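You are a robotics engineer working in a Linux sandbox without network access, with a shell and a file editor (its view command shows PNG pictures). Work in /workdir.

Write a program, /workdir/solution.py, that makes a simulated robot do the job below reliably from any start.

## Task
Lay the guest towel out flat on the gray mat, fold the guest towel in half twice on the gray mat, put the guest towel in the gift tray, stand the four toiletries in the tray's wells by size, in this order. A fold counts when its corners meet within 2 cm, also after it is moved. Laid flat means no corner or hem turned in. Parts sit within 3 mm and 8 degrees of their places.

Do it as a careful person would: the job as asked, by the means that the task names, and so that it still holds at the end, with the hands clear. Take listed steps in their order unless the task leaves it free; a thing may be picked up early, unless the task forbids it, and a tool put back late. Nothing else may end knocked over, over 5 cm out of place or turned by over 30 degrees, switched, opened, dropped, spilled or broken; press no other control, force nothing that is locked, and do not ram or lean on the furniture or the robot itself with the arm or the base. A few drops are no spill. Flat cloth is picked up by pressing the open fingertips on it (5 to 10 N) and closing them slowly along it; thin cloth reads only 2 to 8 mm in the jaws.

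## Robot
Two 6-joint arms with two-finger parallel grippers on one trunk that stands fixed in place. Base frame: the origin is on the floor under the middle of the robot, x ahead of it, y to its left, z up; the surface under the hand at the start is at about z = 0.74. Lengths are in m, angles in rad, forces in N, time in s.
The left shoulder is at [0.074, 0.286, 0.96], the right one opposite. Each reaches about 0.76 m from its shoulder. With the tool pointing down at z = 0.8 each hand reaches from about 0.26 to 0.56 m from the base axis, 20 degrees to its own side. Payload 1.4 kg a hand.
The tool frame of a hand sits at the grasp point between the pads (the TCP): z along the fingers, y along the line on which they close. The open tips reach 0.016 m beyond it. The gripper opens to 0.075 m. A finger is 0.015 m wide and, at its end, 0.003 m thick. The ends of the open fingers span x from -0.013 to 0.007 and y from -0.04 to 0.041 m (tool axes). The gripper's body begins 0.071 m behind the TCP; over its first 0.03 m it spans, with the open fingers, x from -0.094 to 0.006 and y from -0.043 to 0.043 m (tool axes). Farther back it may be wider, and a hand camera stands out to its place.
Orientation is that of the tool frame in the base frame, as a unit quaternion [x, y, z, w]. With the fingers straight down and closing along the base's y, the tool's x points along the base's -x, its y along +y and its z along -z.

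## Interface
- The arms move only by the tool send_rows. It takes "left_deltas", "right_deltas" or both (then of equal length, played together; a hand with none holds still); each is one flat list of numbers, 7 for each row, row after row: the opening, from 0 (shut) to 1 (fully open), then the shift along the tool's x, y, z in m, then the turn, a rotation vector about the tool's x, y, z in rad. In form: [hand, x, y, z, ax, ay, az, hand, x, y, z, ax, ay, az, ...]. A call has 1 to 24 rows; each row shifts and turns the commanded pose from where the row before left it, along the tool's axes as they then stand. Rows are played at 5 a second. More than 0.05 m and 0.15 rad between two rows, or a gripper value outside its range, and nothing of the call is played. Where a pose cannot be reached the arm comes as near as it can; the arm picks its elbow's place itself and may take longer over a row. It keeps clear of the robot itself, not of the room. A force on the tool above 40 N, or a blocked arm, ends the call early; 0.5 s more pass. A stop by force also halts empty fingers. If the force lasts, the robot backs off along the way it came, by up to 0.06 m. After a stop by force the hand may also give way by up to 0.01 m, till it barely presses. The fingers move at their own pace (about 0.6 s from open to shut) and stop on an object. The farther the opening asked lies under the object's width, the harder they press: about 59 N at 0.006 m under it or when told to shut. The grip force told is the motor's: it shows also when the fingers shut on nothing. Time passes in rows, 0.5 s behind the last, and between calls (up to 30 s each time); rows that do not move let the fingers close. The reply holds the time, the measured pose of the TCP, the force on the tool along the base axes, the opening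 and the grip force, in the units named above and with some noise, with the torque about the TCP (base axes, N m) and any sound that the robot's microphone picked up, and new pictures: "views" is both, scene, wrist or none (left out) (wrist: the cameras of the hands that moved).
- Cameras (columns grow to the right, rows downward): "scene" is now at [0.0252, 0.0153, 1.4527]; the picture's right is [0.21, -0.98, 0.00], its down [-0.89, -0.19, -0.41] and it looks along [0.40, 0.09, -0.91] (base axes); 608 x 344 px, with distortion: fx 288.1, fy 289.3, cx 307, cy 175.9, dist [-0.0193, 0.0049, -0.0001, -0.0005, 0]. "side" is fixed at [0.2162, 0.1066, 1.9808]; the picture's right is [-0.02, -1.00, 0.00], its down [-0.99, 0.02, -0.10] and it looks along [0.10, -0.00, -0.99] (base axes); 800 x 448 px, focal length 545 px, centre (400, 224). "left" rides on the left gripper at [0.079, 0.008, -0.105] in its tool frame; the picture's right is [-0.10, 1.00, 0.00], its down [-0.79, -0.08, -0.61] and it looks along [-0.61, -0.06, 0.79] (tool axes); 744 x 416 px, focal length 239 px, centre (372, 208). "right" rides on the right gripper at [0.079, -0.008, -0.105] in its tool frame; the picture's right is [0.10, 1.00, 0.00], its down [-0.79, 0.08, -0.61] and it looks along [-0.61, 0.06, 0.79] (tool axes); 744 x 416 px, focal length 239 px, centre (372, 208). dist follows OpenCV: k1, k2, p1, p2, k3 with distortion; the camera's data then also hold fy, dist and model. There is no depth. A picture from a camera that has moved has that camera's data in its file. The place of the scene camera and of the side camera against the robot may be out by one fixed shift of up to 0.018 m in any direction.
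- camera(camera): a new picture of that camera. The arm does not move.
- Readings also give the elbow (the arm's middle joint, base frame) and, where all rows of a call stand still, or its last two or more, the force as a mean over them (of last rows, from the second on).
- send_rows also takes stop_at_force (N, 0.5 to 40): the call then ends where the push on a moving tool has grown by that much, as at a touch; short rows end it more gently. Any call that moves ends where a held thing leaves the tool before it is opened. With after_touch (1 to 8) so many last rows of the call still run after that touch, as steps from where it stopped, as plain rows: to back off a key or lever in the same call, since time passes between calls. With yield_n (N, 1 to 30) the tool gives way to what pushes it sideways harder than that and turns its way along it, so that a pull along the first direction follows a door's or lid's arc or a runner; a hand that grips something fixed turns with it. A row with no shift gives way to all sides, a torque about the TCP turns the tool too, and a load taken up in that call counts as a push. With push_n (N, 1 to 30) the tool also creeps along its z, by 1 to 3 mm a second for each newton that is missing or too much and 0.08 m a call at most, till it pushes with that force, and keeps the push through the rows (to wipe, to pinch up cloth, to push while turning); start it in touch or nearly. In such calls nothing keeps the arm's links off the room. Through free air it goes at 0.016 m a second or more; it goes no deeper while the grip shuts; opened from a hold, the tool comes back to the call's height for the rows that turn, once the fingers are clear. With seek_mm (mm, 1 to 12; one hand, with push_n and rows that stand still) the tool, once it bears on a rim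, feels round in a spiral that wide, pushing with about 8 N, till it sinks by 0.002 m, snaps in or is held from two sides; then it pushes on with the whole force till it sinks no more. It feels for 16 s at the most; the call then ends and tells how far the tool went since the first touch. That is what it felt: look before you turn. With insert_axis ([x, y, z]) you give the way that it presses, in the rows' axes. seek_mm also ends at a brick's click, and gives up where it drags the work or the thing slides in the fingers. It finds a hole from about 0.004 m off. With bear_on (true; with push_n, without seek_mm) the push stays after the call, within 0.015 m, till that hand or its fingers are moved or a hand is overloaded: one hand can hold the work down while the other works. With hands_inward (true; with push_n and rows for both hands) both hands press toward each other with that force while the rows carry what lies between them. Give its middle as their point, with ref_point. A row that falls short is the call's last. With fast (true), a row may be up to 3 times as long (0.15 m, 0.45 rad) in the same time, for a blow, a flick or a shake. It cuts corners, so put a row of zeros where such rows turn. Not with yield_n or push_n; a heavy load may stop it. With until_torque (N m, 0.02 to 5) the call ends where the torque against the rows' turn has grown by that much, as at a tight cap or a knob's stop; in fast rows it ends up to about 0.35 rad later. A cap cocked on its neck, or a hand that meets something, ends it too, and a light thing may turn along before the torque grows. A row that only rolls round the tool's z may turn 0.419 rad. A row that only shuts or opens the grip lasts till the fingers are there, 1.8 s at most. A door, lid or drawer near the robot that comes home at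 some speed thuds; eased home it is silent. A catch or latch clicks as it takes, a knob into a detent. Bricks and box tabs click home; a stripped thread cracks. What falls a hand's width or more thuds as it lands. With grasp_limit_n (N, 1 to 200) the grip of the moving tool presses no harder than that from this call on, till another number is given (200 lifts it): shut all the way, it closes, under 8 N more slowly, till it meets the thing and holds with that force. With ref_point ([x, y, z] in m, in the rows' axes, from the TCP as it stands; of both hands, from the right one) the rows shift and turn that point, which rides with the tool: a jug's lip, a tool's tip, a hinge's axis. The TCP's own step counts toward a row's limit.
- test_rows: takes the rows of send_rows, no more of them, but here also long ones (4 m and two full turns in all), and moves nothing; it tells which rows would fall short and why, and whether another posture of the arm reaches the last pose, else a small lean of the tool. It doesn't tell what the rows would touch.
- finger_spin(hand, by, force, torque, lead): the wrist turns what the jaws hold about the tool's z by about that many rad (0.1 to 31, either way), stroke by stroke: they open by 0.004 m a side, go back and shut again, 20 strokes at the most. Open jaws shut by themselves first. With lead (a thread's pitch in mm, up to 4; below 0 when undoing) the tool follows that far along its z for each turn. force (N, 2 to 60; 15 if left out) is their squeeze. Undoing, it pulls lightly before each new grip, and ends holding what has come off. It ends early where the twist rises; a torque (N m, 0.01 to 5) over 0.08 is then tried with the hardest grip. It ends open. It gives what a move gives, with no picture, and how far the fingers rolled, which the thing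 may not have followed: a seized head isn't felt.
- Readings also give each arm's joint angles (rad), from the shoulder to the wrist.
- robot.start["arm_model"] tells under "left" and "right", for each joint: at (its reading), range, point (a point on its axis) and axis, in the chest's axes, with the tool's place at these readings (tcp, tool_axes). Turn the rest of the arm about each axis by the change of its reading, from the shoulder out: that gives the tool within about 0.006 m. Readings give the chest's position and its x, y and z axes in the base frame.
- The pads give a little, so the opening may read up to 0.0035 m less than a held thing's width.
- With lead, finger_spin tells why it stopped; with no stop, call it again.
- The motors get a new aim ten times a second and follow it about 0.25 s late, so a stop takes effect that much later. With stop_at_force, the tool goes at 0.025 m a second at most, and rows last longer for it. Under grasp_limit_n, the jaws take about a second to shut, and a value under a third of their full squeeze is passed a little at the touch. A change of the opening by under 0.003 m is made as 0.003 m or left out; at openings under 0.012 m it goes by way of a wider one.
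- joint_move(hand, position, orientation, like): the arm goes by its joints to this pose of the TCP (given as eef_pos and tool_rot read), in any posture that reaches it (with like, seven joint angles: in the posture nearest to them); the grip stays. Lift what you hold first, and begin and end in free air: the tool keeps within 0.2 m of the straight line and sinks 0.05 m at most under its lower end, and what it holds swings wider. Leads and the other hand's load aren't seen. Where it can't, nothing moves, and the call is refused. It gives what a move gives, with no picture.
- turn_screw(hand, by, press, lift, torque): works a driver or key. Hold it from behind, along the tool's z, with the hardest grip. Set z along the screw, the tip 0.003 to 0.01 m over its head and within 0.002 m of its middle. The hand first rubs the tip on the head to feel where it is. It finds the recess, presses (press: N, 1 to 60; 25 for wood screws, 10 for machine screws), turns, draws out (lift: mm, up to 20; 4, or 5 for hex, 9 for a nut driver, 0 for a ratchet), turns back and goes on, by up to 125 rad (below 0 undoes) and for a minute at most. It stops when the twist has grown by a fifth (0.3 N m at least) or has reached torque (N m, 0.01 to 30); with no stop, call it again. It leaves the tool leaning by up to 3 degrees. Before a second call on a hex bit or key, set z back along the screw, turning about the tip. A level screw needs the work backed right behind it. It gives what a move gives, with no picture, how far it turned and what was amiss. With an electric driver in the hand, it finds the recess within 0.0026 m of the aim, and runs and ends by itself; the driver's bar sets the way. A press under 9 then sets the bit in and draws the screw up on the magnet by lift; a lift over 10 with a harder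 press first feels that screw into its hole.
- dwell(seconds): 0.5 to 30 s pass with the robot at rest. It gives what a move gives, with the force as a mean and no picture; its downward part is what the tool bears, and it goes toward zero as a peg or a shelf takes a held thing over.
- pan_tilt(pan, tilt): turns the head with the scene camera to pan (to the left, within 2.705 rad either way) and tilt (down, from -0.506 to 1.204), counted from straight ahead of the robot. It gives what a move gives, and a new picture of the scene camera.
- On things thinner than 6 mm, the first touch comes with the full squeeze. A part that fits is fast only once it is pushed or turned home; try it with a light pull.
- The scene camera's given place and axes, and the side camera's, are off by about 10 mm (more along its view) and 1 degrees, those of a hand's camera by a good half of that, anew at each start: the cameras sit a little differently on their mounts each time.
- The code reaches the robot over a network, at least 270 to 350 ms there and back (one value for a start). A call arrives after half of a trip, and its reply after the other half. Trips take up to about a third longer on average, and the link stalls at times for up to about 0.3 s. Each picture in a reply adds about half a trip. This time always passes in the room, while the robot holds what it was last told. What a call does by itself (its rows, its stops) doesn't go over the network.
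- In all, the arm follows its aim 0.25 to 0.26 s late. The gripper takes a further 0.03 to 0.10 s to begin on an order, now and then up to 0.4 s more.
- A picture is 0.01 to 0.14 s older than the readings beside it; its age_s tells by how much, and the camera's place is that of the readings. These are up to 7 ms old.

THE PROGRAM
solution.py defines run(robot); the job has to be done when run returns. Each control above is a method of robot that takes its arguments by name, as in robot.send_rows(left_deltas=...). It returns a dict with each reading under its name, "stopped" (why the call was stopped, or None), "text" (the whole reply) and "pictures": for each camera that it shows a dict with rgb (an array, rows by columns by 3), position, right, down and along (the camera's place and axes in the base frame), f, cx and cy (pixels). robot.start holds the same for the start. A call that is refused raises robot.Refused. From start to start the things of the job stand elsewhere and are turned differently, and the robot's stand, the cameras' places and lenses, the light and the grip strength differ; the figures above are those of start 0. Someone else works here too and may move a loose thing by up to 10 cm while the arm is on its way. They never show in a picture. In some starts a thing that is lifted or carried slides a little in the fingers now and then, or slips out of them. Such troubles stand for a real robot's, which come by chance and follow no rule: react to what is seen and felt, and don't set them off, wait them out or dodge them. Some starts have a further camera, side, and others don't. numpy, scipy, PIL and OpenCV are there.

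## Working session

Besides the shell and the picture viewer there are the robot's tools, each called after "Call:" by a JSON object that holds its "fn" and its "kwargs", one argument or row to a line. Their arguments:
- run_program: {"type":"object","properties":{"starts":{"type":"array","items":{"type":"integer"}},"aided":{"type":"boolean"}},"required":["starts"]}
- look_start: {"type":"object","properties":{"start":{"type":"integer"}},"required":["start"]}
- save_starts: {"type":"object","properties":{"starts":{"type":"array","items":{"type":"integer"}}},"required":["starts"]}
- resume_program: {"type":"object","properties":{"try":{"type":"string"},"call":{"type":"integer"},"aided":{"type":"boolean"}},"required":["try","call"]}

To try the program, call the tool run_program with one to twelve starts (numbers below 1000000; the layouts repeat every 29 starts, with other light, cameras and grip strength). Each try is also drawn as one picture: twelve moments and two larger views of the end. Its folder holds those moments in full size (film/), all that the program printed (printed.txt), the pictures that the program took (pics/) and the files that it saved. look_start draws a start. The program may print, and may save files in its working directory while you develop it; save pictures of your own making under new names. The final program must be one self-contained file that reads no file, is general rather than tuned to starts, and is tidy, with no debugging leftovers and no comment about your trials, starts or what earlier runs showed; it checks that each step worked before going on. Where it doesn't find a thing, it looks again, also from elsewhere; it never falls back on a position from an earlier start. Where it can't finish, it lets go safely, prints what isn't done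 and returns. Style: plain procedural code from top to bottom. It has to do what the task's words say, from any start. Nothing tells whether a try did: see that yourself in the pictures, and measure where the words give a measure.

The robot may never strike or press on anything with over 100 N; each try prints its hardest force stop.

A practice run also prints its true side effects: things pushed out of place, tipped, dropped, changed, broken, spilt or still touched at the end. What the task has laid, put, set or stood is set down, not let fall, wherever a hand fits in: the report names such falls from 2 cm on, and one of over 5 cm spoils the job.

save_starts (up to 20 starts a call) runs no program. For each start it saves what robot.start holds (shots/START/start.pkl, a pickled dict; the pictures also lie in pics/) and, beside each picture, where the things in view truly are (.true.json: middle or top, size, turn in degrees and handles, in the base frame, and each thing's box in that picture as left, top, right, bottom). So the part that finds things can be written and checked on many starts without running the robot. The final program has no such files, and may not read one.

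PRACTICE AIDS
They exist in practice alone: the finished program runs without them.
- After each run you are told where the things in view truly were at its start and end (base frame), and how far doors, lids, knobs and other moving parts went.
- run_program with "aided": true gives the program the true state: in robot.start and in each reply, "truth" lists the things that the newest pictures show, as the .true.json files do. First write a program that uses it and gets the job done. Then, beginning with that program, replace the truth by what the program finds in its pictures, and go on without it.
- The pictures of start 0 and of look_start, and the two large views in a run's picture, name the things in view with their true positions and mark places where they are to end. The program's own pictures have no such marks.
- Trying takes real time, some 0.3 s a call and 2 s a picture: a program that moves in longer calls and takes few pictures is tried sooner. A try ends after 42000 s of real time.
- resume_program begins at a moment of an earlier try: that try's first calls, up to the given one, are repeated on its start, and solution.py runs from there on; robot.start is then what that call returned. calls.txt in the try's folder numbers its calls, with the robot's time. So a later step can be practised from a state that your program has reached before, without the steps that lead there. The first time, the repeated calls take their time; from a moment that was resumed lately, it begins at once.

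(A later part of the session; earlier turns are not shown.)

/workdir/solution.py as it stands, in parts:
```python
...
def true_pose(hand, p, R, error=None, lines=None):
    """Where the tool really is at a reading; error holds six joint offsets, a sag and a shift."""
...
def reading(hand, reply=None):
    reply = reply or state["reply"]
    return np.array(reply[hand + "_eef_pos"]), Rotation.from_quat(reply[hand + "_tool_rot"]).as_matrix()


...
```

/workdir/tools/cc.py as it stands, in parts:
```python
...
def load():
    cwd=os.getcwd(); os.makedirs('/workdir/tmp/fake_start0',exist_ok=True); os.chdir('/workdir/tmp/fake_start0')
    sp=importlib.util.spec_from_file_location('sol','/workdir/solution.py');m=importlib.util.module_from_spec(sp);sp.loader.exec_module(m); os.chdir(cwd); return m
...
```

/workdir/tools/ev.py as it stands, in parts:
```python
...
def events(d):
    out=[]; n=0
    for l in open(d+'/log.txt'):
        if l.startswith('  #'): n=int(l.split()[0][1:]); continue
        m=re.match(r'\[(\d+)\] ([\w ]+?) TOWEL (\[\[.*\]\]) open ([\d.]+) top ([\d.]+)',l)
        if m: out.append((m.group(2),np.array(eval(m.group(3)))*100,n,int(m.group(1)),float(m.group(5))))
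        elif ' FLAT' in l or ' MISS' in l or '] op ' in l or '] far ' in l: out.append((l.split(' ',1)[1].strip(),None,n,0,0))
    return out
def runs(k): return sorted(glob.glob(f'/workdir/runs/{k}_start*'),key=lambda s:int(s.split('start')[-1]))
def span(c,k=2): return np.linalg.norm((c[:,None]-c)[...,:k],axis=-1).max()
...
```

```bash
cd /workdir/tools; cat > all1.py <<'E'
import sys,numpy as np
from ev import events,runs,span
for r in sys.argv[1:]:
  for d in runs(r):
    E=events(d); tags=[e[0] for e in E]
    if 'fold1' not in tags: continue
    c=E[tags.index('fold1')][1]; y=np.argsort(c[:,1]); R=y[:2][np.argsort(c[y[:2],2])]; L=y[2:][np.argsort(c[y[2:],2])]
    al=c[L[0],:2]-c[R[0],:2]; al/=np.linalg.norm(al); M=np.array([[al[1],-al[0]],al]).T
    s='%s %5s '%(r,d.split('start')[-1])+'ABCD'[L[0]]+'ABCD'[L[1]]+' '+' '.join('%s(%+.1f %+.1f %.1f)'%(h,*((c[u]-c[lo])[:2]@M),c[u,2]-c[lo,2]) for h,(lo,u) in (('L',L),('R',R)))
    if 'fold2' in tags:
        k=tags.index('fold2'); j=max(i for i in range(k) if tags[i].startswith(('fold1','mend1'))); 
        if tags[j]!='fold1': c=E[j][1]; s+=' mended '+' '.join('%s(%+.1f %+.1f)'%(h,*((c[u]-c[lo])[:2]@M)) for h,(lo,u) in (('L',L),('R',R)))
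        c=E[k][1]; o=[L[0],L[1],R[1],R[0]]; s+=' | '+' '.join('(%+.1f %+.1f)'%tuple((c[i]-c[o[0]])[:2]@M) for i in o[1:])+' %.1f'%span(c)
    print(s)
E
python all1.py 016 018 019 024 025 026; for r in 019 024; do for f in ../runs/${r}_*/log.txt; do head -1 $f | cut -c1-150; done; done
```

```text
016   256 DC L(-3.1 +1.1 0.8) R(-0.3 +0.9 1.7) | (-2.8 +1.2) (-2.0 -1.6) (+6.0 -11.5) 15.5
018    22 AB L(+0.6 +0.3 1.2) R(+1.0 +1.5 1.5) | (+0.5 +0.4) (-0.5 +1.5) (-0.9 -0.5) 2.0
018    71 AB L(-0.5 +0.5 1.1) R(+0.9 +1.2 0.7) | (-0.4 +0.4) (-1.3 +2.7) (-1.9 +1.9) 3.0
018   121 AB L(-0.3 +0.4 1.4) R(+0.9 +1.3 1.0)
018   173 CD L(-0.8 +1.5 1.1) R(+3.4 +3.0 0.4) | (-0.8 +1.4) (-1.0 +2.5) (-4.3 +0.8) 4.3
018   176 AB L(+0.4 +0.2 1.7) R(+2.2 +1.2 0.7) | (+0.7 +0.3) (-0.0 +1.8) (-2.2 +1.0) 3.0
018   294 AB L(-0.9 +0.0 1.3) R(-1.1 +0.4 1.3)
018   339 AB L(-1.3 +0.5 1.8) R(+2.3 +1.7 1.2) | (-1.0 +0.8) (-2.3 +2.1) (-3.5 +0.2) 3.5
019    86 DC L(-0.1 -1.0 0.6) R(-1.2 -0.0 1.1) | (+1.8 -2.0) (-1.1 -2.2) (+0.1 -0.6) 2.9
019   111 DC L(-0.9 +1.5 1.0) R(+2.0 +1.9 1.4) | (-0.9 +1.5) (-2.3 +3.5) (-3.8 +1.3) 4.2
019   118 AB L(-0.2 -0.6 1.5) R(+0.3 +0.1 0.7) | (+0.7 +0.2) (+3.2 -3.9) (+2.0 -2.0) 5.1
019   149 AB L(-0.3 -0.5 1.7) R(+0.1 +0.4 1.7) | (-0.1 -2.4) (+1.9 -4.6) (-0.8 -1.1) 5.0
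019   191 AB L(-0.4 +0.8 0.5) R(+2.5 +1.8 0.1) | (-0.2 +0.9) (-0.6 +1.7) (-3.0 +0.3) 3.0
019   209 AB L(+0.5 -0.3 1.2) R(-1.0 -1.3 1.6) | (+0.4 -0.2) (+2.8 -5.7) (-0.1 -0.9) 6.3
019   275 AB L(-2.5 +0.4 1.5) R(-0.9 -0.3 1.4) | (-1.9 +0.3) (-2.3 +1.0) (-1.3 -1.1) 2.5
019   309 AB L(-3.4 -0.2 3.2) R(+1.0 +0.4 0.6) | (-1.5 +0.3) (+2.9 -1.9) (-0.9 +2.6) 5.9
019   341 AB L(-0.3 -0.1 1.2) R(+0.6 -0.1 2.1) | (+0.1 +0.6) (+2.8 -3.3) (+0.1 -0.9) 4.8
019   369 AB L(-8.5 +0.5 1.6) R(-6.3 +0.4 1.3) | (-9.1 -0.2) (-5.4 -2.6) (+0.7 -4.9) 10.8
024   350 AB L(-0.6 -0.1 1.1) R(+0.1 +0.1 1.0) | (-0.4 -0.1) (-0.6 +0.8) (-0.2 -1.3) 2.1
024   381 AB L(-2.1 +0.4 1.2) R(-0.4 +0.7 0.9) | (-1.8 +0.4) (+1.3 -0.8) (+0.9 -2.2) 3.8
024   412 AB L(-1.4 +0.3 1.0) R(-0.4 +0.9 1.0)
024   474 DC L(-0.7 +0.5 0.7) R(-0.6 +0.6 0.6)
024   507 AB L(-0.9 +0.5 0.9) R(-0.3 +0.8 0.6) | (-0.8 +0.7) (-1.0 +0.2) (-0.1 -2.5) 3.3
024   570 AB L(-1.5 +0.6 1.0) R(-0.6 +0.6 0.6) | (-1.3 +0.2) (+0.0 -0.2) (+1.2 -2.4) 3.6
024   602 AB L(-2.6 -0.3 1.1) R(-1.8 +1.0 0.6) | (-2.5 +0.2) (-0.9 -0.4) (+1.7 -2.8) 5.1
024   633 AB L(-0.9 -0.4 1.0) R(+0.0 +0.4 0.6) | (-1.0 -0.1) (+0.8 -1.4) (+1.7 -2.9) 4.0
024   665 AB L(-1.8 +0.3 1.2) R(-0.3 +0.4 0.6) | (-1.4 +0.6) (-0.0 +0.2) (+1.3 -1.9) 3.6
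024   695 DC L(+0.4 -0.2 0.6) R(-0.9 +0.8 1.1) | (+0.1 -0.2) (+1.0 -1.1) (+2.0 -3.1) 3.7
025   747 AB L(+0.5 +0.0 0.8) R(+0.7 +0.6 0.6) | (+0.5 +0.0) (+0.3 +0.7) (+0.8 -2.2) 2.9
025   841 AB L(-1.8 -0.1 1.4) R(-0.6 +0.5 0.7) | (-1.5 +0.1) (+0.1 +0.0) (+1.5 -2.3) 3.9
025   999 AB L(+0.1 -0.3 0.7) R(+0.1 -0.0 0.6) | (+0.1 -0.2) (-0.4 +0.6) (+0.1 -1.4) 2.1
025  1035 CD L(-0.5 +0.8 0.4) R(+1.8 +1.1 0.6) | (-0.4 +0.8) (+0.6 +1.4) (-1.4 +1.3) 2.0
026  1047 AB L(-0.9 +0.9 1.1) R(+0.7 +1.3 0.5)
026  1108 AB L(-1.3 +0.4 1.0) R(+0.9 +1.4 0.8)
026  1175 AB L(-0.9 +1.1 0.4) R(+1.6 +1.0 0.2) mended L(-0.9 +1.1) R(+1.6 +1.0) | (-0.9 +0.7) (+0.2 +0.5) (+0.6 -1.8) 2.9
026  1201 DC L(-2.8 +0.5 0.3) R(-1.3 +1.5 1.0)
026  1226 AB L(-1.6 +0.6 0.5) R(+0.9 +0.8 0.4)
026  1265 AB L(-1.0 -0.4 1.8) R(+0.7 +1.2 1.0) mended L(-1.0 +0.7) R(+0.7 +1.2) | (-1.0 +0.2) (-0.3 +0.2) (+0.9 -2.0) 2.8
026  1329 CD L(-0.7 +1.3 0.3) R(+1.7 +1.7 0.6) | (-1.0 +1.1) (+0.6 +1.7) (-1.3 +0.7) 2.1
026  1359 AB L(-0.6 +0.6 0.8) R(+0.7 +0.5 0.7) | (-0.5 +0.3) (+0.2 +0.5) (+0.6 -2.0) 2.5
026  1391 AB L(-1.4 +0.8 0.8) R(+0.2 +1.3 1.2) mended L(-0.9 +1.1) R(+0.7 +1.1) | (-1.0 +1.1) (+0.4 +0.7) (+0.5 -1.8) 3.3
[0] {'wide': 0.045, 'depth1': 0.05, 'glide': 0.012, 'from2': 0.05, 'from3': 0.05, 'depth2': 0.052, 'high2': 0.06, 'cant': 0.6, 'short2': 0.0, 'carry':
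[0] {'wide': 0.045, 'depth1': 0.043, 'glide': 0.0, 'from2': 0.06, 'from3': 0.05, 'depth2': 0.052, 'high2': 0.06, 'cant': 0.6, 'short2': 0.0, 'carry': 
[0] {'wide': 0.045, 'depth1': 0.05, 'glide': 0.0, 'from2': 0.045, 'from3': 0.05, 'depth2': 0.052, 'high2': 0.06, 'cant': 0.6, 'short2': 0.0, 'carry': 
[0] {'wide': 0.045, 'depth1': 0.043, 'glide': 0.012, 'from2': 0.05, 'from3': 0.05, 'depth2': 0.052, 'high2': 0.06, 'cant': 0.6, 'short2': 0.0, 'carry'
[0] {'wide': 0.045, 'depth1': 0.05, 'glide': 0.0, 'from2': 0.06, 'from3': 0.05, 'depth2': 0.052, 'high2': 0.06, 'cant': 0.6, 'short2': 0.0, 'carry': (
[0] {'wide': 0.045, 'depth1': 0.043, 'glide': 0.0, 'from2': 0.045, 'from3': 0.05, 'depth2': 0.052, 'high2': 0.06, 'cant': 0.6, 'short2': 0.0, 'carry':
[0] {'wide': 0.045, 'depth1': 0.05, 'glide': 0.012, 'from2': 0.05, 'from3': 0.05, 'depth2': 0.052, 'high2': 0.06, 'cant': 0.6, 'short2': 0.0, 'carry':
[0] {'wide': 0.045, 'depth1': 0.043, 'glide': 0.0, 'from2': 0.06, 'from3': 0.05, 'depth2': 0.052, 'high2': 0.06, 'cant': 0.6, 'short2': 0.0, 'carry': 
[0] {'wide': 0.045, 'depth1': 0.05, 'glide': 0.0, 'from2': 0.045, 'from3': 0.05, 'depth2': 0.052, 'high2': 0.06, 'cant': 0.6, 'short2': 0.0, 'carry': 
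[0] {'wide': 0.045, 'depth1': 0.043, 'glide': 0.012, 'from2': 0.05, 'from3': 0.05, 'depth2': 0.052, 'high2': 0.06, 'cant': 0.6, 'short2': 0.0, 'carry'
[0] {'wide': 0.045, 'depth1': 0.05, 'glide': 0.0, 'from2': 0.06, 'from3': 0.05, 'depth2': 0.052, 'high2': 0.06, 'cant': 0.6, 'short2': 0.0, 'carry': (
[0] {'wide': 0.045, 'depth1': 0.043, 'glide': 0.0, 'from2': 0.045, 'from3': 0.05, 'depth2': 0.052, 'high2': 0.06, 'cant': 0.6, 'short2': 0.0, 'carry':
[0] {'glide': {'right': 0, 'left': 0}, 'from2': 0.04, 'depth2': 0.035, 'ops': ('v', 'b5', 'flat', 'b9', 'nip')}
[0] {'glide': {'right': 0.012, 'left': 0.012}, 'from2': 0.04, 'depth2': 0.035, 'ops': ('flat', 'b9', 'v', 'crease', 'b5')}
[0] {'glide': {'right': 0.022, 'left': 0.008}, 'from2': 0.04, 'depth2': 0.035, 'ops': ('scoop', 'b7', 'v', 'nip', 'flat')}
[0] {'glide': {'right': 0, 'left': 0}, 'from2': 0.06, 'depth2': 0.035, 'ops': ('b5', 'v', 'b7', 'scoop', 'crease')}
[0] {'glide': {'right': 0.012, 'left': 0.012}, 'from2': 0.06, 'depth2': 0.035, 'ops': ('v', 'b5', 'flat', 'b9', 'nip')}
[0] {'glide': {'right': 0.022, 'left': 0.008}, 'from2': 0.06, 'depth2': 0.035, 'ops': ('flat', 'b9', 'v', 'crease', 'b5')}
[0] {'glide': {'right': 0, 'left': 0}, 'from2': 0.04, 'depth2': 0.026, 'ops': ('scoop', 'b7', 'v', 'nip', 'flat')}
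[0] {'glide': {'right': 0.012, 'left': 0.012}, 'from2': 0.04, 'depth2': 0.026, 'ops': ('b5', 'v', 'b7', 'scoop', 'crease')}
[0] {'glide': {'right': 0.022, 'left': 0.008}, 'from2': 0.04, 'depth2': 0.026, 'ops': ('v', 'b5', 'flat', 'b9', 'nip')}
[0] {'glide': {'right': 0, 'left': 0}, 'from2': 0.06, 'depth2': 0.026, 'ops': ('flat', 'b9', 'v', 'crease', 'b5')}
[0] {'glide': {'right': 0.012, 'left': 0.012}, 'from2': 0.06, 'depth2': 0.026, 'ops': ('scoop', 'b7', 'v', 'nip', 'flat')}
[0] {'glide': {'right': 0.022, 'left': 0.008}, 'from2': 0.06, 'depth2': 0.026, 'ops': ('b5', 'v', 'b7', 'scoop', 'crease')}
```

```bash
cd /workdir/tools; cat > servo.py <<'E'
# fingertip minus true lower corner during the servo, and the lower corner's drift
import sys,re,numpy as np,pickle
from ev import events,runs
sys.path.insert(0,'/workdir')
import solution as S
def trace(d):
    tr=[]
    with open(d+'/trace.pkl','rb') as f:
        while True:
            try: tr.append(pickle.load(f))
            except EOFError: break
    return {e['n']:e for e in tr}
def tip(e,h):
    p,R=S.true_pose(h,*S.reading(h,e['reply']),e['st']['error'][h]); return (p+R[:,2]*S.TIP)*100
if __name__=='__main__':
  for d in runs(sys.argv[1]):
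    E=events(d); tags=[e[0] for e in E]
    if 'fold1' not in tags: continue
    T=trace(d); k=tags.index('fold1'); c=E[k][1]; y=np.argsort(c[:,1]); R=y[:2][np.argsort(c[y[:2],2])]; L=y[2:][np.argsort(c[y[2:],2])]
    if sys.argv[2]=='1': part=E[tags.index('FLAT'):k+1]; hands=(('left',L[0],L[1]),('right',R[0],R[1]))
    elif 'fold2' in tags: k2=tags.index('fold2'); part=E[max(i for i in range(k2) if tags[i].startswith(('fold1','mend1','top2')))+1:k2+1]; hands=(('left',L[0],R[1]),('left',L[0],R[0]))
    else: continue
    part=[e for e in part if e[1] is not None]; print(d.split('start')[-1])
    for j,(h,lo,u) in enumerate(hands):
        if sys.argv[2]=='1' or j==0: print('  tip',h[0],' '.join('(%+.1f %+.1f %.0f)'%(*(tip(T[e[2]],h)[:2]-e[1][lo,:2]),tip(T[e[2]],h)[2]-74.13) for e in part if e[0]=='hover'),'| drag',' '.join('(%+.0f %+.0f)'%tuple(e[1][lo,:2]-part[0][1][lo,:2]) for e in part[1:]))
        print('      up',' '.join('%s(%+.1f %+.1f %.1f)'%(e[0][:2],*(e[1][u]-e[1][lo])) for e in part[-3:]))
E
python servo.py 026 1
```

```text
1047
  tip l (-10.3 -1.8 7) (-7.2 +0.0 4) (-4.6 -0.0 6) (-3.3 +0.2 4) (-3.4 +0.0 4) (-3.0 +0.2 3) | drag (+0 +0) (+0 +0) (+1 +1) (+1 +1) (+1 +1) (+0 +1) (+1 +1)
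      up ho(-3.1 +1.2 4.0) op(-1.2 +0.8 0.7) fo(-0.9 +0.9 1.1)
  tip r (-11.5 -0.3 7) (-7.8 +1.5 4) (-5.5 +1.3 5) (-3.6 +1.3 4) (-3.7 +1.1 4) (-3.7 +1.1 4) | drag (+0 +0) (+0 +0) (-0 +0) (-0 +1) (-0 +1) (+0 +1) (+1 +1)
      up ho(-3.4 +2.0 4.7) op(+0.6 +1.3 0.5) fo(+0.7 +1.3 0.5)
1108
  tip l (-8.7 -2.9 7) (-8.2 -0.7 5) (-5.3 -0.2 6) (-4.4 +0.1 4) (-4.9 -0.0 4) (-4.7 +0.3 4) | drag (+1 +1) (+2 +2) (+3 +2) (+5 +4) (+5 +4) (+5 +4) (+5 +4)
      up ho(-5.0 +0.5 2.8) op(-5.3 +0.5 0.8) fo(-1.2 +0.6 1.0)
  tip r (-11.0 -0.4 7) (-7.2 +1.5 4) (-4.6 +2.1 6) (-2.8 +1.6 4) (-3.0 +1.4 4) (-3.2 +1.8 4) | drag (-1 +1) (-1 +1) (-2 +2) (-2 +3) (-2 +3) (-3 +4) (-3 +4)
      up ho(-3.3 +1.3 4.6) op(+1.1 +1.3 0.8) fo(+1.1 +1.2 0.8)
1175
  tip l (-9.3 -2.8 8) (-8.0 -1.2 5) (-5.4 -0.3 6) (-3.9 -0.6 4) (-4.2 -0.4 4) (-4.3 -0.3 4) | drag (+0 +0) (+0 +0) (+1 +1) (+2 +2) (+2 +2) (+3 +3) (+6 +3)
      up ho(-4.3 +0.9 4.8) op(-0.7 +1.0 0.4) fo(-0.7 +1.2 0.4)
  tip r (-10.0 +0.4 8) (-9.9 +1.2 5) (-6.3 +2.5 7) (-3.8 +2.0 4) (-3.7 +1.7 4) (-3.9 +1.5 4) | drag (+0 -0) (-0 +0) (-0 +1) (-0 +1) (-0 +2) (+1 +3) (-0 +4)
      up ho(-3.9 +0.0 5.2) op(+1.6 +0.9 0.3) fo(+1.7 +0.7 0.2)
1201
  tip l (-8.7 -2.3 7) (-8.0 +0.1 4) (-5.8 +0.2 6) (-5.1 -0.0 4) (-5.4 -0.4 4) | drag (+2 +1) (+2 +1) (+2 +2) (+2 +2) (+2 +2) (+3 +2)
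      up ho(-6.0 +0.4 4.1) op(-2.8 +0.6 0.7) fo(-2.8 +0.6 0.3)
  tip r (-11.3 -0.2 7) (-6.6 +2.2 4) (-4.2 +2.7 6) (-3.0 +2.6 5) (-3.2 +2.7 4) | drag (-1 +1) (-1 +1) (-1 +1) (-1 +1) (-1 +2) (-1 +2)
      up ho(-3.6 +2.4 4.6) op(-1.4 +1.4 0.6) fo(-1.2 +1.6 1.0)
1226
  tip l (-8.7 -3.9 7) (-8.1 -1.2 4) (-5.8 -0.6 6) (-4.8 -0.6 4) (-5.3 -0.5 4) (-5.6 -0.8 4) | drag (+1 +1) (+2 +2) (+4 +3) (+4 +4) (+4 +4) (+4 +4) (+4 +4)
      up ho(-5.7 -0.3 5.6) op(-1.8 +0.7 0.5) fo(-1.6 +0.7 0.5)
  tip r (-11.0 -1.8 7) (-7.3 +0.8 4) (-4.9 +1.0 5) (-3.3 +0.8 4) (-3.1 +1.1 4) (-3.2 +1.0 3) | drag (-1 +1) (-1 +2) (-2 +3) (-2 +3) (-2 +3) (-2 +4) (-2 +4)
      up ho(-3.1 +1.4 2.6) op(+1.0 +0.7 0.4) fo(+0.9 +0.8 0.4)
1265
  tip l (-9.5 -2.9 7) (-7.9 -1.1 4) (-5.4 -0.7 6) (-4.5 -0.7 4) (-4.9 -0.5 4) (-4.8 -0.5 4) | drag (+1 +1) (+1 +1) (+2 +2) (+3 +2) (+4 +3) (+4 +4) (+7 +4)
      up ho(-4.5 +0.1 2.5) op(-4.7 +0.2 0.6) fo(-1.1 -0.1 1.8)
  tip r (-10.1 +1.1 7) (-7.4 +2.6 4) (-5.1 +2.8 6) (-3.4 +2.4 5) (-3.3 +2.2 4) (-3.0 +2.0 4) | drag (-0 +0) (-1 +1) (-1 +2) (-1 +2) (-1 +3) (-1 +4) (-2 +5)
      up ho(-2.7 +1.1 3.8) op(+0.9 +1.1 1.0) fo(+1.0 +1.0 1.0)
1329
  tip l (-8.9 -0.2 7) (-7.4 +0.2 5) (-4.7 +0.4 6) (-3.3 +1.1 4) (-3.3 +1.0 4) (-3.5 +1.0 4) | drag (+0 +0) (+0 +0) (+0 +0) (+0 +0) (+1 +0) (+0 +2) (+0 +2)
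      up ho(-3.5 +1.0 3.8) op(-1.0 +1.3 0.0) fo(-0.7 +1.3 0.3)
  tip r (-7.9 +2.6 8) (-7.2 +2.4 4) (-4.5 +2.5 6) (-3.1 +2.9 5) (-3.2 +2.0 4) (-3.6 +1.9 4) | drag (+0 +0) (+0 +0) (+0 +0) (+0 +0) (+0 +0) (+1 +2) (+1 +2)
      up ho(-3.4 +1.2 4.1) op(+1.7 +1.7 0.6) fo(+1.7 +1.7 0.6)
1359
  tip l (-8.0 -3.9 7) (-7.4 -1.8 5) (-4.9 -1.2 6) (-3.9 -1.0 4) (-3.7 -1.0 4) (-3.7 -0.8 4) | drag (+0 +1) (+1 +1) (+2 +2) (+3 +3) (+3 +3) (+3 +4) (+4 +4)
      up ho(-4.2 +0.9 4.1) op(-0.8 +0.6 1.4) fo(-0.6 +0.6 0.8)
  tip r (-10.4 +0.1 8) (-7.9 +1.8 4) (-5.2 +2.3 6) (-3.3 +2.0 4) (-3.5 +1.7 4) (-3.6 +1.6 4) | drag (-0 +0) (-1 +1) (-1 +2) (-1 +2) (-1 +3) (-1 +4) (-1 +4)
      up ho(-3.8 +0.8 5.1) op(+0.8 +0.5 0.7) fo(+0.7 +0.5 0.7)
1391
  tip l (-8.9 -3.2 7) (-8.1 -0.5 5) (-5.5 -0.3 6) (-4.5 -0.1 4) (-4.8 -0.1 3) (-4.6 +0.2 3) | drag (+1 +1) (+2 +2) (+3 +3) (+3 +3) (+3 +3) (+2 +4) (+3 +3)
      up ho(-4.5 +1.4 2.5) op(-1.6 +0.8 1.3) fo(-1.4 +0.8 0.8)
  tip r (-11.3 -0.7 8) (-7.2 +1.1 5) (-4.8 +1.1 6) (-3.5 +0.6 4) (-3.4 +1.0 4) (-3.6 +1.3 4) | drag (-0 +1) (-1 +2) (-1 +3) (-1 +3) (-1 +3) (-1 +3) (+2 +3)
      up ho(-3.7 +0.8 5.2) op(+0.7 +1.2 1.1) fo(+0.2 +1.3 1.2)
```

```bash
cd /workdir/tools; python servo.py 026 2; python servo.py 025 2
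```

```text
1175
  tip l (-3.5 -7.0 6) (-3.3 -5.3 6) (-3.0 -3.7 4) | drag (+0 +0) (+0 +0) (+0 -0) (+0 +3)
      up ho(-0.7 -4.3 5.3) op(+0.1 +0.0 1.6) fo(+0.3 +0.5 1.1)
      up ho(-2.0 -4.1 3.8) op(-1.8 -2.6 2.6) fo(+0.3 -1.9 2.2)
1265
  tip l (-4.3 -7.4 5) (-3.2 -5.7 6) (-2.8 -4.3 5) (-2.9 -4.6 5) (-3.4 -4.6 4) | drag (-0 +2) (-0 +4) (-0 +4) (-0 +4) (-0 +3) (-0 +6)
      up ho(-0.9 -5.5 5.0) op(-1.4 -3.6 4.1) fo(-0.2 +0.3 1.1)
      up ho(-1.4 -5.3 3.7) op(-1.8 -4.1 3.5) fo(+0.4 -2.1 2.3)
1329
  tip l (-2.7 -6.4 5) (-2.6 -4.5 6) (-2.3 -2.8 4) (-2.6 -3.0 5) (-2.6 -3.2 4) | drag (+0 +0) (+0 +1) (-0 +2) (-0 +2) (-0 +1) (-1 +4)
      up ho(+0.8 -3.4 5.1) op(+0.7 -0.4 2.7) fo(+0.6 +1.7 0.7)
      up ho(-1.7 -3.6 3.3) op(-1.6 -2.8 1.7) fo(-1.3 +0.7 3.0)
1359
  tip l (-2.9 -7.2 5) (-3.0 -6.1 6) (-2.2 -4.2 5) (-2.5 -4.2 4) | drag (+0 +0) (-0 +0) (-0 +0) (-0 -1) (+0 -1)
      up ho(-0.7 -4.5 5.8) op(+0.0 +0.4 1.2) fo(+0.2 +0.5 1.3)
      up ho(-1.2 -4.4 4.1) op(-0.9 -2.7 3.2) fo(+0.5 -2.0 2.5)
1391
  tip l (-5.6 -6.2 6) (-4.1 -3.5 7) (-3.2 -2.1 4) (-2.8 -1.6 5) (-3.5 -1.8 4) | drag (+0 +0) (+0 +1) (+0 +1) (+0 +1) (-1 -1) (+0 +2)
      up ho(-1.0 -3.0 3.9) op(+0.5 -0.1 1.8) fo(+0.4 +0.7 1.1)
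      up ho(-1.0 -3.3 3.3) op(-0.2 -2.0 1.4) fo(+0.5 -1.8 1.5)
747
  tip l (-4.2 -8.2 5) (-3.6 -6.4 6) (-3.3 -5.7 4) (-3.4 -5.9 4) (-3.3 -5.8 4) (-3.2 -5.8 4) | drag (+0 +0) (+0 +1) (+0 +2) (+0 +3) (+0 +4) (+0 +3) (+0 +4) (+0 +4) (+0 +4)
      up op(+0.2 -1.0 4.3) li(+0.3 +0.7 1.3) fo(+0.3 +0.7 1.3)
      up op(-0.7 -5.8 4.7) li(+0.8 -2.2 2.9) fo(+0.8 -2.2 2.9)
841
  tip l (-3.6 -7.9 5) (-3.2 -6.0 6) (-2.3 -4.0 5) (-2.5 -4.2 4) | drag (+0 +0) (+0 +0) (+0 +0) (+0 -0) (+0 -1) (+0 -1) (+0 -1)
      up op(-0.3 -1.6 3.2) li(+0.1 +0.0 0.6) fo(+0.1 +0.0 0.6)
      up op(-0.9 -3.4 3.7) li(+1.3 -2.4 0.8) fo(+1.3 -2.4 0.8)
999
  tip l (-2.2 -9.3 5) (-2.0 -7.1 6) (-1.8 -7.1 4) (-1.9 -7.3 4) | drag (+0 +0) (-0 +2) (-0 +2) (+1 +2) (+1 +1) (+1 +1) (+1 +1)
      up op(-0.4 -1.0 3.5) li(-0.5 +0.5 1.6) fo(-0.5 +0.5 1.6)
      up op(-0.7 -6.9 2.0) li(+0.3 -1.4 2.4) fo(+0.3 -1.4 2.4)
1035
  tip l (-4.1 -6.6 5) (-3.5 -5.3 6) (-2.6 -2.9 5) (-2.8 -3.3 5) | drag (+0 +0) (+0 +0) (+0 +0) (+0 -1) (+0 -2) (+1 -1) (+1 -1)
      up op(+0.2 +1.3 1.2) li(+0.8 +1.3 1.1) fo(+0.8 +1.3 1.1)
      up op(-2.4 -2.5 1.4) li(-1.2 +1.5 2.1) fo(-1.2 +1.5 2.2)
```

```bash
cd /workdir/tools; python ev.py 026 fold2,after,top4,nipped,opened | grep -v "^$" | awk '/^(1359|1329)/{p=1} /^(1047|1108|1175|1201|1226|1265|1391)/{p=0} p' | cut -c1-135; python ev.py 025 fold2,after | cut -c1-135
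```

```text
1329 {'glide': 0.016, 'inset': 0.011, 'brush2': None, 'from2': 0.03, 'depth2': 0.035, 'slop
   opened       (+0.5 +0.4 0.3) (+1.6 -0.4 0.8) (+0.1 +1.1 3.0) (-2.3 -1.2 2.0) span 4.0 at 39.9 61.6 top 4.5 #158
   fold2        (-0.9 +0.4 0.4) (+0.2 -0.6 0.6) (+0.8 +1.0 1.1) (-0.2 -0.9 3.4) span 2.1 at 39.5 66.0 top 3.9 #161
   top4         (-0.9 +0.4 0.4) (+0.2 -0.6 0.6) (+0.8 +1.0 1.1) (-0.2 -0.9 3.4) span 2.1 at 39.5 66.0 top 3.9 #162
   opened       (-0.4 +0.9 0.2) (+0.7 -0.1 0.2) (+0.6 -0.6 0.7) (-1.0 -0.2 3.4) span 1.7 at 38.5 66.6 top 3.4 #173
   after mend1  (-0.9 +0.4 0.2) (+0.3 -0.7 0.3) (+0.4 -0.6 0.9) (+0.2 +0.8 4.0) span 1.6 at 39.1 67.1 top 4.0 #176
   top4         (-0.9 +0.4 0.2) (+0.3 -0.7 0.3) (+0.4 -0.6 0.9) (+0.2 +0.8 4.0) span 1.6 at 39.1 67.1 top 4.0 #177
   nipped       (-0.8 +0.2 0.1) (-1.2 -1.3 0.7) (+1.2 +1.2 3.0) (+1.0 -0.1 4.3) span 3.5 at 39.9 66.2 top 4.3 #183
   opened       (-2.9 -12.6 3.3) (+1.8 +3.1 1.7) (-0.1 +4.6 2.0) (+1.1 +4.9 3.5) span 18.0 at 47.0 3.1 top 6.1 #189
   after tray end (-2.8 -12.9 3.3) (+1.8 +3.0 1.7) (-0.0 +4.6 1.9) (+0.9 +5.2 2.9) span 18.5 at 47.2 3.0 top 6.1 #192
   top4         (-2.8 -12.9 3.3) (+1.8 +3.0 1.7) (-0.0 +4.6 1.9) (+0.9 +5.2 2.9) span 18.5 at 47.2 3.0 top 6.1 #193
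1359 {'glide': 0.016, 'inset': 0.02, 'brush2': 0.04, 'from2': 0.03, 'depth2': 0.035, 'slope
   opened       (+0.5 +0.4 0.2) (+0.8 -0.1 0.8) (+0.9 +0.4 1.4) (-2.2 -0.5 3.4) span 3.2 at 42.9 62.6 top 4.9 #113
   fold2        (+0.3 -0.0 0.2) (+0.6 -0.5 0.8) (+0.8 +0.2 1.5) (-1.7 +0.5 2.7) span 2.5 at 43.5 63.2 top 4.9 #116
   top4         (+0.3 -0.0 0.2) (+0.6 -0.5 0.8) (+0.8 +0.2 1.5) (-1.7 +0.5 2.7) span 2.5 at 43.5 63.2 top 4.9 #117
   opened       (+0.2 +0.2 0.2) (+0.6 -0.3 1.0) (+0.6 +0.4 1.7) (-1.3 -0.5 3.0) span 2.1 at 44.7 63.8 top 3.7 #128
   after mend1  (+0.0 +0.1 0.2) (+0.5 -0.4 0.8) (+0.7 +0.3 1.5) (-1.1 +0.0 2.7) span 1.8 at 44.8 64.0 top 3.7 #131
   top4         (+0.0 +0.1 0.2) (+0.5 -0.4 0.8) (+0.7 +0.3 1.5) (-1.1 +0.0 2.7) span 1.8 at 44.8 64.0 top 3.7 #132
   opened       (+0.3 +0.1 0.2) (+0.6 -0.3 0.7) (+0.5 +0.3 1.4) (-1.4 -0.2 1.3) span 2.0 at 46.0 64.4 top 3.5 #144
   after mend1  (+0.1 -0.1 0.2) (+0.5 -0.6 0.8) (+0.5 +0.0 1.4) (-1.0 +0.6 1.7) span 1.9 at 46.1 66.2 top 3.5 #147
   top4         (+0.1 -0.1 0.2) (+0.5 -0.6 0.8) (+0.5 +0.0 1.4) (-1.0 +0.6 1.7) span 1.9 at 46.1 66.2 top 3.5 #148
   nipped       (-0.2 -0.1 0.9) (-0.8 -0.5 1.3) (+0.2 -0.6 2.9) (+0.7 +1.1 3.4) span 2.2 at 45.5 64.8 top 4.8 #155
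   opened       (+1.7 -1.2 0.2) (-0.4 -0.3 0.6) (-0.1 +0.5 2.0) (-1.2 +1.0 1.9) span 3.6 at 44.7 63.9 top 4.8 #160
   after end    (+0.4 -0.4 0.2) (-0.9 -0.2 0.8) (+0.5 +0.0 1.6) (+0.0 +0.5 1.6) span 1.4 at 44.7 65.1 top 4.1 #163
   top4         (+0.4 -0.4 0.2) (-0.9 -0.2 0.8) (+0.5 +0.0 1.6) (+0.0 +0.5 1.6) span 1.4 at 44.7 65.1 top 4.1 #164
   nipped       (-0.2 +0.0 0.2) (-0.6 -0.8 1.7) (+0.9 +0.2 2.9) (-0.0 +0.6 4.3) span 1.8 at 44.5 63.8 top 4.5 #171
   opened       (+0.2 +0.5 1.7) (+0.7 -0.2 3.1) (-0.7 +0.5 3.9) (-0.4 -0.8 4.6) span 1.6 at 47.8 -3.3 top 7.4 #178
   after tray hem (+0.7 +0.5 1.7) (+0.7 -0.2 2.4) (-0.8 +0.9 2.5) (-0.5 -1.2 2.9) span 2.1 at 47.5 -3.6 top 7.3 #181
   top4         (+0.7 +0.5 1.7) (+0.7 -0.2 2.4) (-0.8 +0.9 2.5) (-0.5 -1.2 2.9) span 2.1 at 47.5 -3.6 top 7.3 #182
747 {'glide': 0.006, 'from2': 0.04, 'depth2': 0.035, 'depth3': 0.055, 'drag': 0.03}
   fold2        (+0.4 -0.4 0.2) (+0.4 +0.1 0.8) (+1.1 -0.1 1.5) (-1.8 +0.4 3.1) span 2.9 at 42.6 49.7 top 4.3 #133
   after tray   (+2.5 +1.5 1.7) (+1.2 +1.6 2.2) (-1.4 +0.5 2.1) (-2.2 -3.5 3.6) span 6.9 at 58.0 -11.8 top 6.8 #153
   after all    (+2.5 +1.5 1.7) (+1.2 +1.6 2.2) (-1.4 +0.5 2.1) (-2.2 -3.5 3.6) span 6.9 at 58.0 -11.8 top 6.8 #188
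841 {'glide': 0.015, 'from2': 0.03, 'depth2': 0.035, 'depth3': 0.055, 'drag': 0.03}
   fold2        (+0.5 +0.0 0.3) (+0.8 -1.5 1.0) (+0.5 +0.1 0.9) (-1.9 +1.3 1.1) span 3.9 at 46.5 49.1 top 3.6 #120
   after tray   (-0.2 +0.7 3.4) (+1.0 +1.1 3.2) (+0.6 +0.4 3.5) (-1.4 -2.4 4.0) span 4.2 at 45.8 -15.9 top 5.1 #140
   after all    (-0.2 +0.7 3.4) (+1.0 +1.1 3.2) (+0.6 +0.4 3.5) (-1.4 -2.4 4.0) span 4.2 at 45.8 -15.9 top 5.1 #174
999 {'glide': 0.006, 'from2': 0.03, 'depth2': 0.035, 'depth3': 0.045, 'drag': 0.01}
   fold2        (+0.3 +0.0 0.2) (+0.1 +0.1 1.0) (+0.8 -0.5 1.8) (-1.1 +0.3 2.6) span 2.1 at 42.8 52.0 top 4.0 #113
   after tray   (+0.5 +0.7 1.8) (+0.8 +0.5 2.4) (+0.0 +0.7 3.1) (-1.5 -1.9 3.7) span 3.3 at 47.9 -8.9 top 5.3 #133
   after all    (+0.5 +0.7 1.8) (+0.8 +0.5 2.4) (+0.0 +0.7 3.1) (-1.5 -1.9 3.7) span 3.3 at 47.9 -8.9 top 5.3 #175
1035 {'glide': 0.015, 'from2': 0.03, 'depth2': 0.035, 'depth3': 0.045, 'drag': 0.03}
   fold2        (-0.9 +0.2 0.2) (-0.1 -0.1 0.6) (+0.4 +1.0 1.3) (+0.6 -1.0 2.4) span 2.0 at 49.1 53.8 top 4.0 #147
   after tray   (+0.8 -0.7 1.7) (+0.2 +0.9 1.7) (-0.8 +0.5 2.7) (-0.1 -0.6 3.7) span 2.0 at 55.4 -8.4 top 6.4 #167
   after all    (+0.8 -0.8 1.7) (+0.2 +0.8 1.7) (-0.8 +0.5 2.7) (-0.1 -0.5 3.7) span 2.0 at 55.5 -8.4 top 6.4 #193
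```

```bash
cd /workdir; python - <<'E'
import pickle
tr=[]
with open('runs/026_start1359/trace.pkl','rb') as f:
    while True:
        try: tr.append(pickle.load(f))
        except EOFError: break
for e in tr[::-1]:
    t=e['reply'].get('truth')
    if t:
        T=[x for x in (t if isinstance(t,list) else t['things']) if x['name']=='guest towel']
        if T: print(T[0]); print({k:v for k,v in t.items() if k!='things'} if isinstance(t,dict) else ''); break
E
ls runs/026_start1359; ls runs/026_start1359/pics | wc -l; sed -n 1,60p src/x10.py | cut -c1-220 | grep -n -A14 "def push\|def op"
```

```text
{'name': 'guest towel', 'centre': [0.511, 0.042, 0.778], 'corners': [[0.434, 0.069, 0.767], [0.463, -0.041, 0.77], [0.586, -0.002, 0.777], [0.536, 0.136, 0.773]], 'top_z': 0.814, 'own_corners': [[0.48, -0.029, 0.758], [0.473, -0.029, 0.765], [0.484, -0.044, 0.766], [0.463, -0.041, 0.77]], 'lies_open': 0.19}

calls.txt
film.png
log.txt
printed.txt
solution.py
trace.pkl
0
10:def push(rim,how):
11-    corners,along,out=frame(rim); c=state['T'][:,:2]
12-    d=unit(along+out) if how=='v' else along; s=c@d; side=left_of(d)
13-    lat=(c@side).mean()+(0 if how=='v' else 0.025); jaw=0.024 if how=='v' else 0.03
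14-    lead=-0.005 if how=='v' else 0.007
15-    a,b=d*(s.max()+lead+0.014)+side*lat,d*(max(s.min(),s.max()-0.03)+lead-0.008)+side*lat
16-    wish=(heading(d),0,0)
17-    travel({'left':(at(a,MAT_TOP+0.04),wish)},jaw)
18-    leg=air_step('left',at(a,MAT_TOP+0.008),wish,jaw,3); move({'left':[leg]}); settle({'left':leg[:2]}); press('left',6.5)
19-    p=state['aim']['left'][0]; log('push down',fingertip('left')-at(a,MAT_TOP))
20-    move({'left':[step(p+at(b-a,-0.001)),step(rows=2)]},0.005,'wrist'); log('pushed',fingertip('left')-at(b,MAT_TOP)); tw('pushed')
21-    move({'left':[step(p+at(b-a+d*0.012,0.004),rows=2),step(p+at(b-a+d*0.012,0.06),rows=2)]})
22-    return True
23-def scoop(rim):
24-    corners,along,out=frame(rim); c=state['T'][:,:2]; s=c@alongls: cannot access 'runs/026_start1359/pics': No such file or directory
```

```bash
cd /workdir/tools; python ev.py 024 fold2,after,pushed | cut -c1-128 | grep -v glide; sed -n 23,62p ../src/x10.py | cut -c1-200
```

```text
   fold2        (+0.1 +0.3 0.3) (+0.0 -0.1 0.9) (+0.9 -0.3 1.5) (-1.2 +0.0 2.0) span 2.1 at 45.4 58.5 top 4.0 #121
   pushed       (+0.2 +0.3 0.2) (+0.0 -0.1 0.7) (+0.5 -0.3 0.9) (-0.9 +0.0 2.5) span 1.4 at 45.4 58.2 top 4.0 #127
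   after v      (+0.0 +0.3 0.2) (-0.1 -0.2 0.8) (+0.9 -0.3 1.1) (-0.9 +0.2 2.1) span 1.9 at 45.3 58.4 top 4.0 #130
   after b5     (-0.1 +1.1 0.2) (-0.1 -0.3 0.9) (+1.0 -0.8 1.1) (-0.7 +0.2 2.2) span 2.2 at 45.9 58.4 top 4.8 #146
   fold2        (+0.7 -0.0 0.2) (+1.2 -1.8 1.1) (-0.2 +1.2 0.4) (-1.6 +0.7 1.8) span 3.8 at 45.6 58.1 top 3.6 #123
   pushed       (+0.7 -0.0 0.2) (+1.2 -1.8 1.1) (-0.2 +1.2 0.4) (-1.6 +0.7 1.8) span 3.8 at 45.6 58.1 top 3.6 #129
   after flat   (+0.6 -0.3 0.2) (+1.3 -1.6 0.8) (-0.2 +1.2 0.4) (-1.6 +0.8 1.7) span 3.8 at 46.2 53.9 top 3.5 #132
   after b9     (-1.2 +0.0 0.2) (+1.2 -1.8 0.5) (+0.6 +0.8 0.2) (-0.7 +0.9 1.2) span 3.3 at 44.1 53.3 top 4.8 #149
   fold2        (+0.4 +0.5 0.2) (+1.1 -0.3 1.0) (+0.6 -0.5 1.5) (-2.1 +0.5 2.7) span 3.3 at 42.8 58.2 top 4.4 #123
   pushed       (+0.4 +0.5 0.2) (+1.1 -0.3 1.0) (+0.6 -0.5 1.5) (-2.1 +0.5 2.7) span 3.3 at 42.8 58.2 top 4.4 #129
   after flat   (+0.3 +0.3 0.2) (+0.8 -0.5 0.9) (+0.5 -0.6 1.5) (-1.6 +0.7 2.2) span 2.7 at 42.6 53.2 top 4.3 #132
   after b9     (+0.7 -0.3 0.2) (+0.9 -0.4 0.9) (+0.3 -0.2 1.3) (-1.9 +1.0 2.1) span 3.1 at 43.0 53.2 top 4.2 #148
   fold2        (+0.6 +0.0 0.2) (+0.8 -1.3 0.8) (+0.4 +0.0 1.4) (-1.8 +1.2 2.5) span 3.6 at 48.1 55.9 top 3.8 #123
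   after b5     (-1.1 -0.6 0.2) (+0.9 -1.0 1.1) (+1.1 +0.2 1.1) (-0.8 +1.4 1.0) span 2.9 at 46.2 55.4 top 5.1 #140
   pushed       (-1.1 -0.6 0.2) (+0.9 -1.0 1.1) (+1.1 +0.2 1.1) (-0.8 +1.4 1.0) span 2.9 at 46.2 55.4 top 5.1 #146
   after v      (-0.6 -1.0 0.2) (+0.6 -0.9 0.9) (+0.9 +0.1 0.7) (-0.9 +1.7 1.0) span 3.0 at 43.7 53.5 top 5.1 #149
   fold2        (+0.7 +0.4 0.3) (+1.0 -2.1 0.8) (+0.3 -0.5 1.2) (-2.1 +2.0 0.5) span 5.1 at 45.5 48.8 top 3.9 #122
   pushed       (+0.7 +0.4 0.3) (+1.0 -2.1 0.8) (+0.3 -0.5 1.2) (-2.1 +2.0 0.5) span 5.1 at 45.5 48.8 top 3.9 #128
   after v      (+0.5 +0.2 0.5) (+1.1 -2.0 0.9) (+0.5 -0.4 1.0) (-2.0 +2.3 0.7) span 5.4 at 45.1 48.6 top 3.7 #131
   after b5     (+0.5 -4.1 0.2) (+0.0 -0.7 0.2) (+0.9 +0.7 0.3) (-1.5 +4.0 0.5) span 8.3 at 42.4 49.1 top 4.8 #148
   fold2        (+1.2 -0.2 0.2) (+1.2 -1.2 1.1) (-0.4 +0.4 1.2) (-2.0 +1.0 1.6) span 4.0 at 48.8 62.6 top 4.1 #121
   pushed       (+1.2 -0.2 0.2) (+1.2 -1.2 1.1) (-0.4 +0.4 1.2) (-2.0 +1.0 1.6) span 4.0 at 48.8 62.6 top 4.1 #126
   after flat   (+1.2 -0.4 0.2) (+1.2 -1.3 1.2) (-0.3 +0.5 1.2) (-2.1 +1.1 1.5) span 4.1 at 47.5 59.0 top 4.0 #129
   after b9     (+0.6 -0.3 1.1) (+1.4 -1.5 2.5) (-0.1 +0.6 1.8) (-1.9 +1.3 0.9) span 4.3 at 47.5 58.3 top 4.3 #146
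   fold2        (+0.2 +0.1 0.2) (+1.0 -1.2 0.8) (+0.4 +0.1 1.1) (-1.8 +1.1 1.1) span 3.6 at 48.8 58.2 top 4.0 #122
   pushed       (-0.4 -0.3 0.3) (+0.2 -1.4 1.0) (+1.0 +0.1 1.4) (-0.8 +1.5 3.8) span 3.1 at 49.0 57.2 top 4.8 #128
   after scoop  (+0.1 -0.3 0.2) (+1.0 -1.4 0.7) (+0.7 +0.2 1.0) (-1.9 +1.4 1.1) span 4.0 at 49.5 58.4 top 3.8 #131
   after b7     (+0.6 -0.2 0.2) (+0.9 -1.5 0.7) (+0.7 +0.2 0.9) (-2.3 +1.5 1.5) span 4.3 at 50.1 58.4 top 4.0 #147
   fold2        (+1.3 -0.5 0.2) (+1.1 -0.4 0.8) (-0.0 +0.2 1.1) (-2.2 +0.7 1.9) span 3.7 at 51.6 66.3 top 4.3 #120
   after b5     (-0.1 -0.7 0.2) (+1.5 -0.7 0.6) (+0.4 +0.3 1.1) (-1.9 +1.0 1.9) span 3.8 at 51.4 65.9 top 4.0 #154
def scoop(rim):
    corners,along,out=frame(rim); c=state['T'][:,:2]; s=c@along
    edge_at=along*s.max()+out*((c@out).mean()-0.025)
    grip=clamp(edge_at,-along,-1,0.065,4,play=0.15); fit_turn('left',grip)
    tip,angles=clamp_pose(grip,grip['jaw'],*grip['turn']); travel({'left':(tip+UP*0.06,angles)},JAW)
    over=clamp_step(grip,grip['jaw'],UP*0.015,3); move({'left':[over]}); settle({'left':over[:2]}); press('left',6.5)
    sunk=aimed_tip('left')-tip; last=0.065-min(np.ptp(s),0.025)-0.004
    move({'left':[clamp_step(grip,j,sunk) for j in np.linspace(grip['jaw'],last,7)]+[step(rows=2)]},views='wrist'); tw('pushed')
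    move({'left':[clamp_step(grip,JAW,sunk,3),clamp_step(grip,JAW,sunk+UP*0.06,3)]})
    return True
def beam(rim,d):
    corners,along,out=frame(rim)
    grip=nip((corners[0]+corners[3])/2-along*d+out*0.005,out,-1,JAW,4)
    if not take('left',grip,rim): return False
    tw('nipped')
    if not carry({'left':[hover(grip,0,z,0) for z in (0.05,0.12,0.12)]},0.02,'both'): return False
    tw('lifted4'); log('hull',true_thing('guest towel')['corners'])
    if not carry({'left':[hover(grip,0,0.04,0)]},0.015): return False
    set_down({'left':grip}); return True
def hang_carry(rim,how):
    corners,along,out=frame(rim); inward=-along
    grip=nip(corners[3]-out*0.045+inward*0.045,inward,-1,JAW,4)
    if how=='crease': inward=along; grip=clamp((corners[1]+corners[2])/2,inward,1,0.055,4,play=0.15)
    hang=LONG/2-0.06; end=dict(grip) if how=='nip' else landing(grip['spot']-inward*grip['depth'],inward,1,grip['depth'],4,MAT_TOP,0.1)
    steady_tilt('left',end,lambda g:laying(g,hang,0.01))
    if not take('left',grip,rim): return False
    tw('nipped'); lean=0.3 if how=='nip' else 0.6
    if not carry({'left':[hover(grip,*s) for s in ((0.005,0.04,lean),(0.04,0.1,0.7*lean),(0.09,0.16,0.2),(0.11,0.2,0.0))]},0.03,'wrist'): return False
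    tw('lifted4'); track=laying(end,hang,0.01)
    if not carry({'left':track[:1]*4},0.03) or not carry({'left':track},0.022): return False
    set_down({'left':end}); return True
OPS={'v':lambda r:push(r,'v'),'flat':lambda r:push(r,'flat'),'scoop':scoop,'b5':lambda r:beam(r,0.05),'b7':lambda r:beam(r,0.07),'b9':lambda r:beam(r,0.09),
     'nip':lambda r:hang_carry(r,'nip'),'crease':lambda r:hang_carry(r,'crease')}
def run(robot):
    global V
    n=startno(); robot=Spy(robot); begin(robot); v=n//29%12; state['late']=200
    g=[(0,0),(0.012,0.012),(0.022,0.008)][v%3]
    V=dict(glide=dict(right=g[0],left=g[1]),from2=(0.04,0.06)[v//3%2],depth2=(0.035,0.026)[v//6],
           ops=[('v','b5','flat','b9','nip'),('flat','b9','v','crease','b5'),('scoop','b7','v','nip','flat'),('b5','v','b7','scoop','crease')][v%4]); log(V)
    if 'fake' in os.getcwd(): survey(); truth_solids()
```

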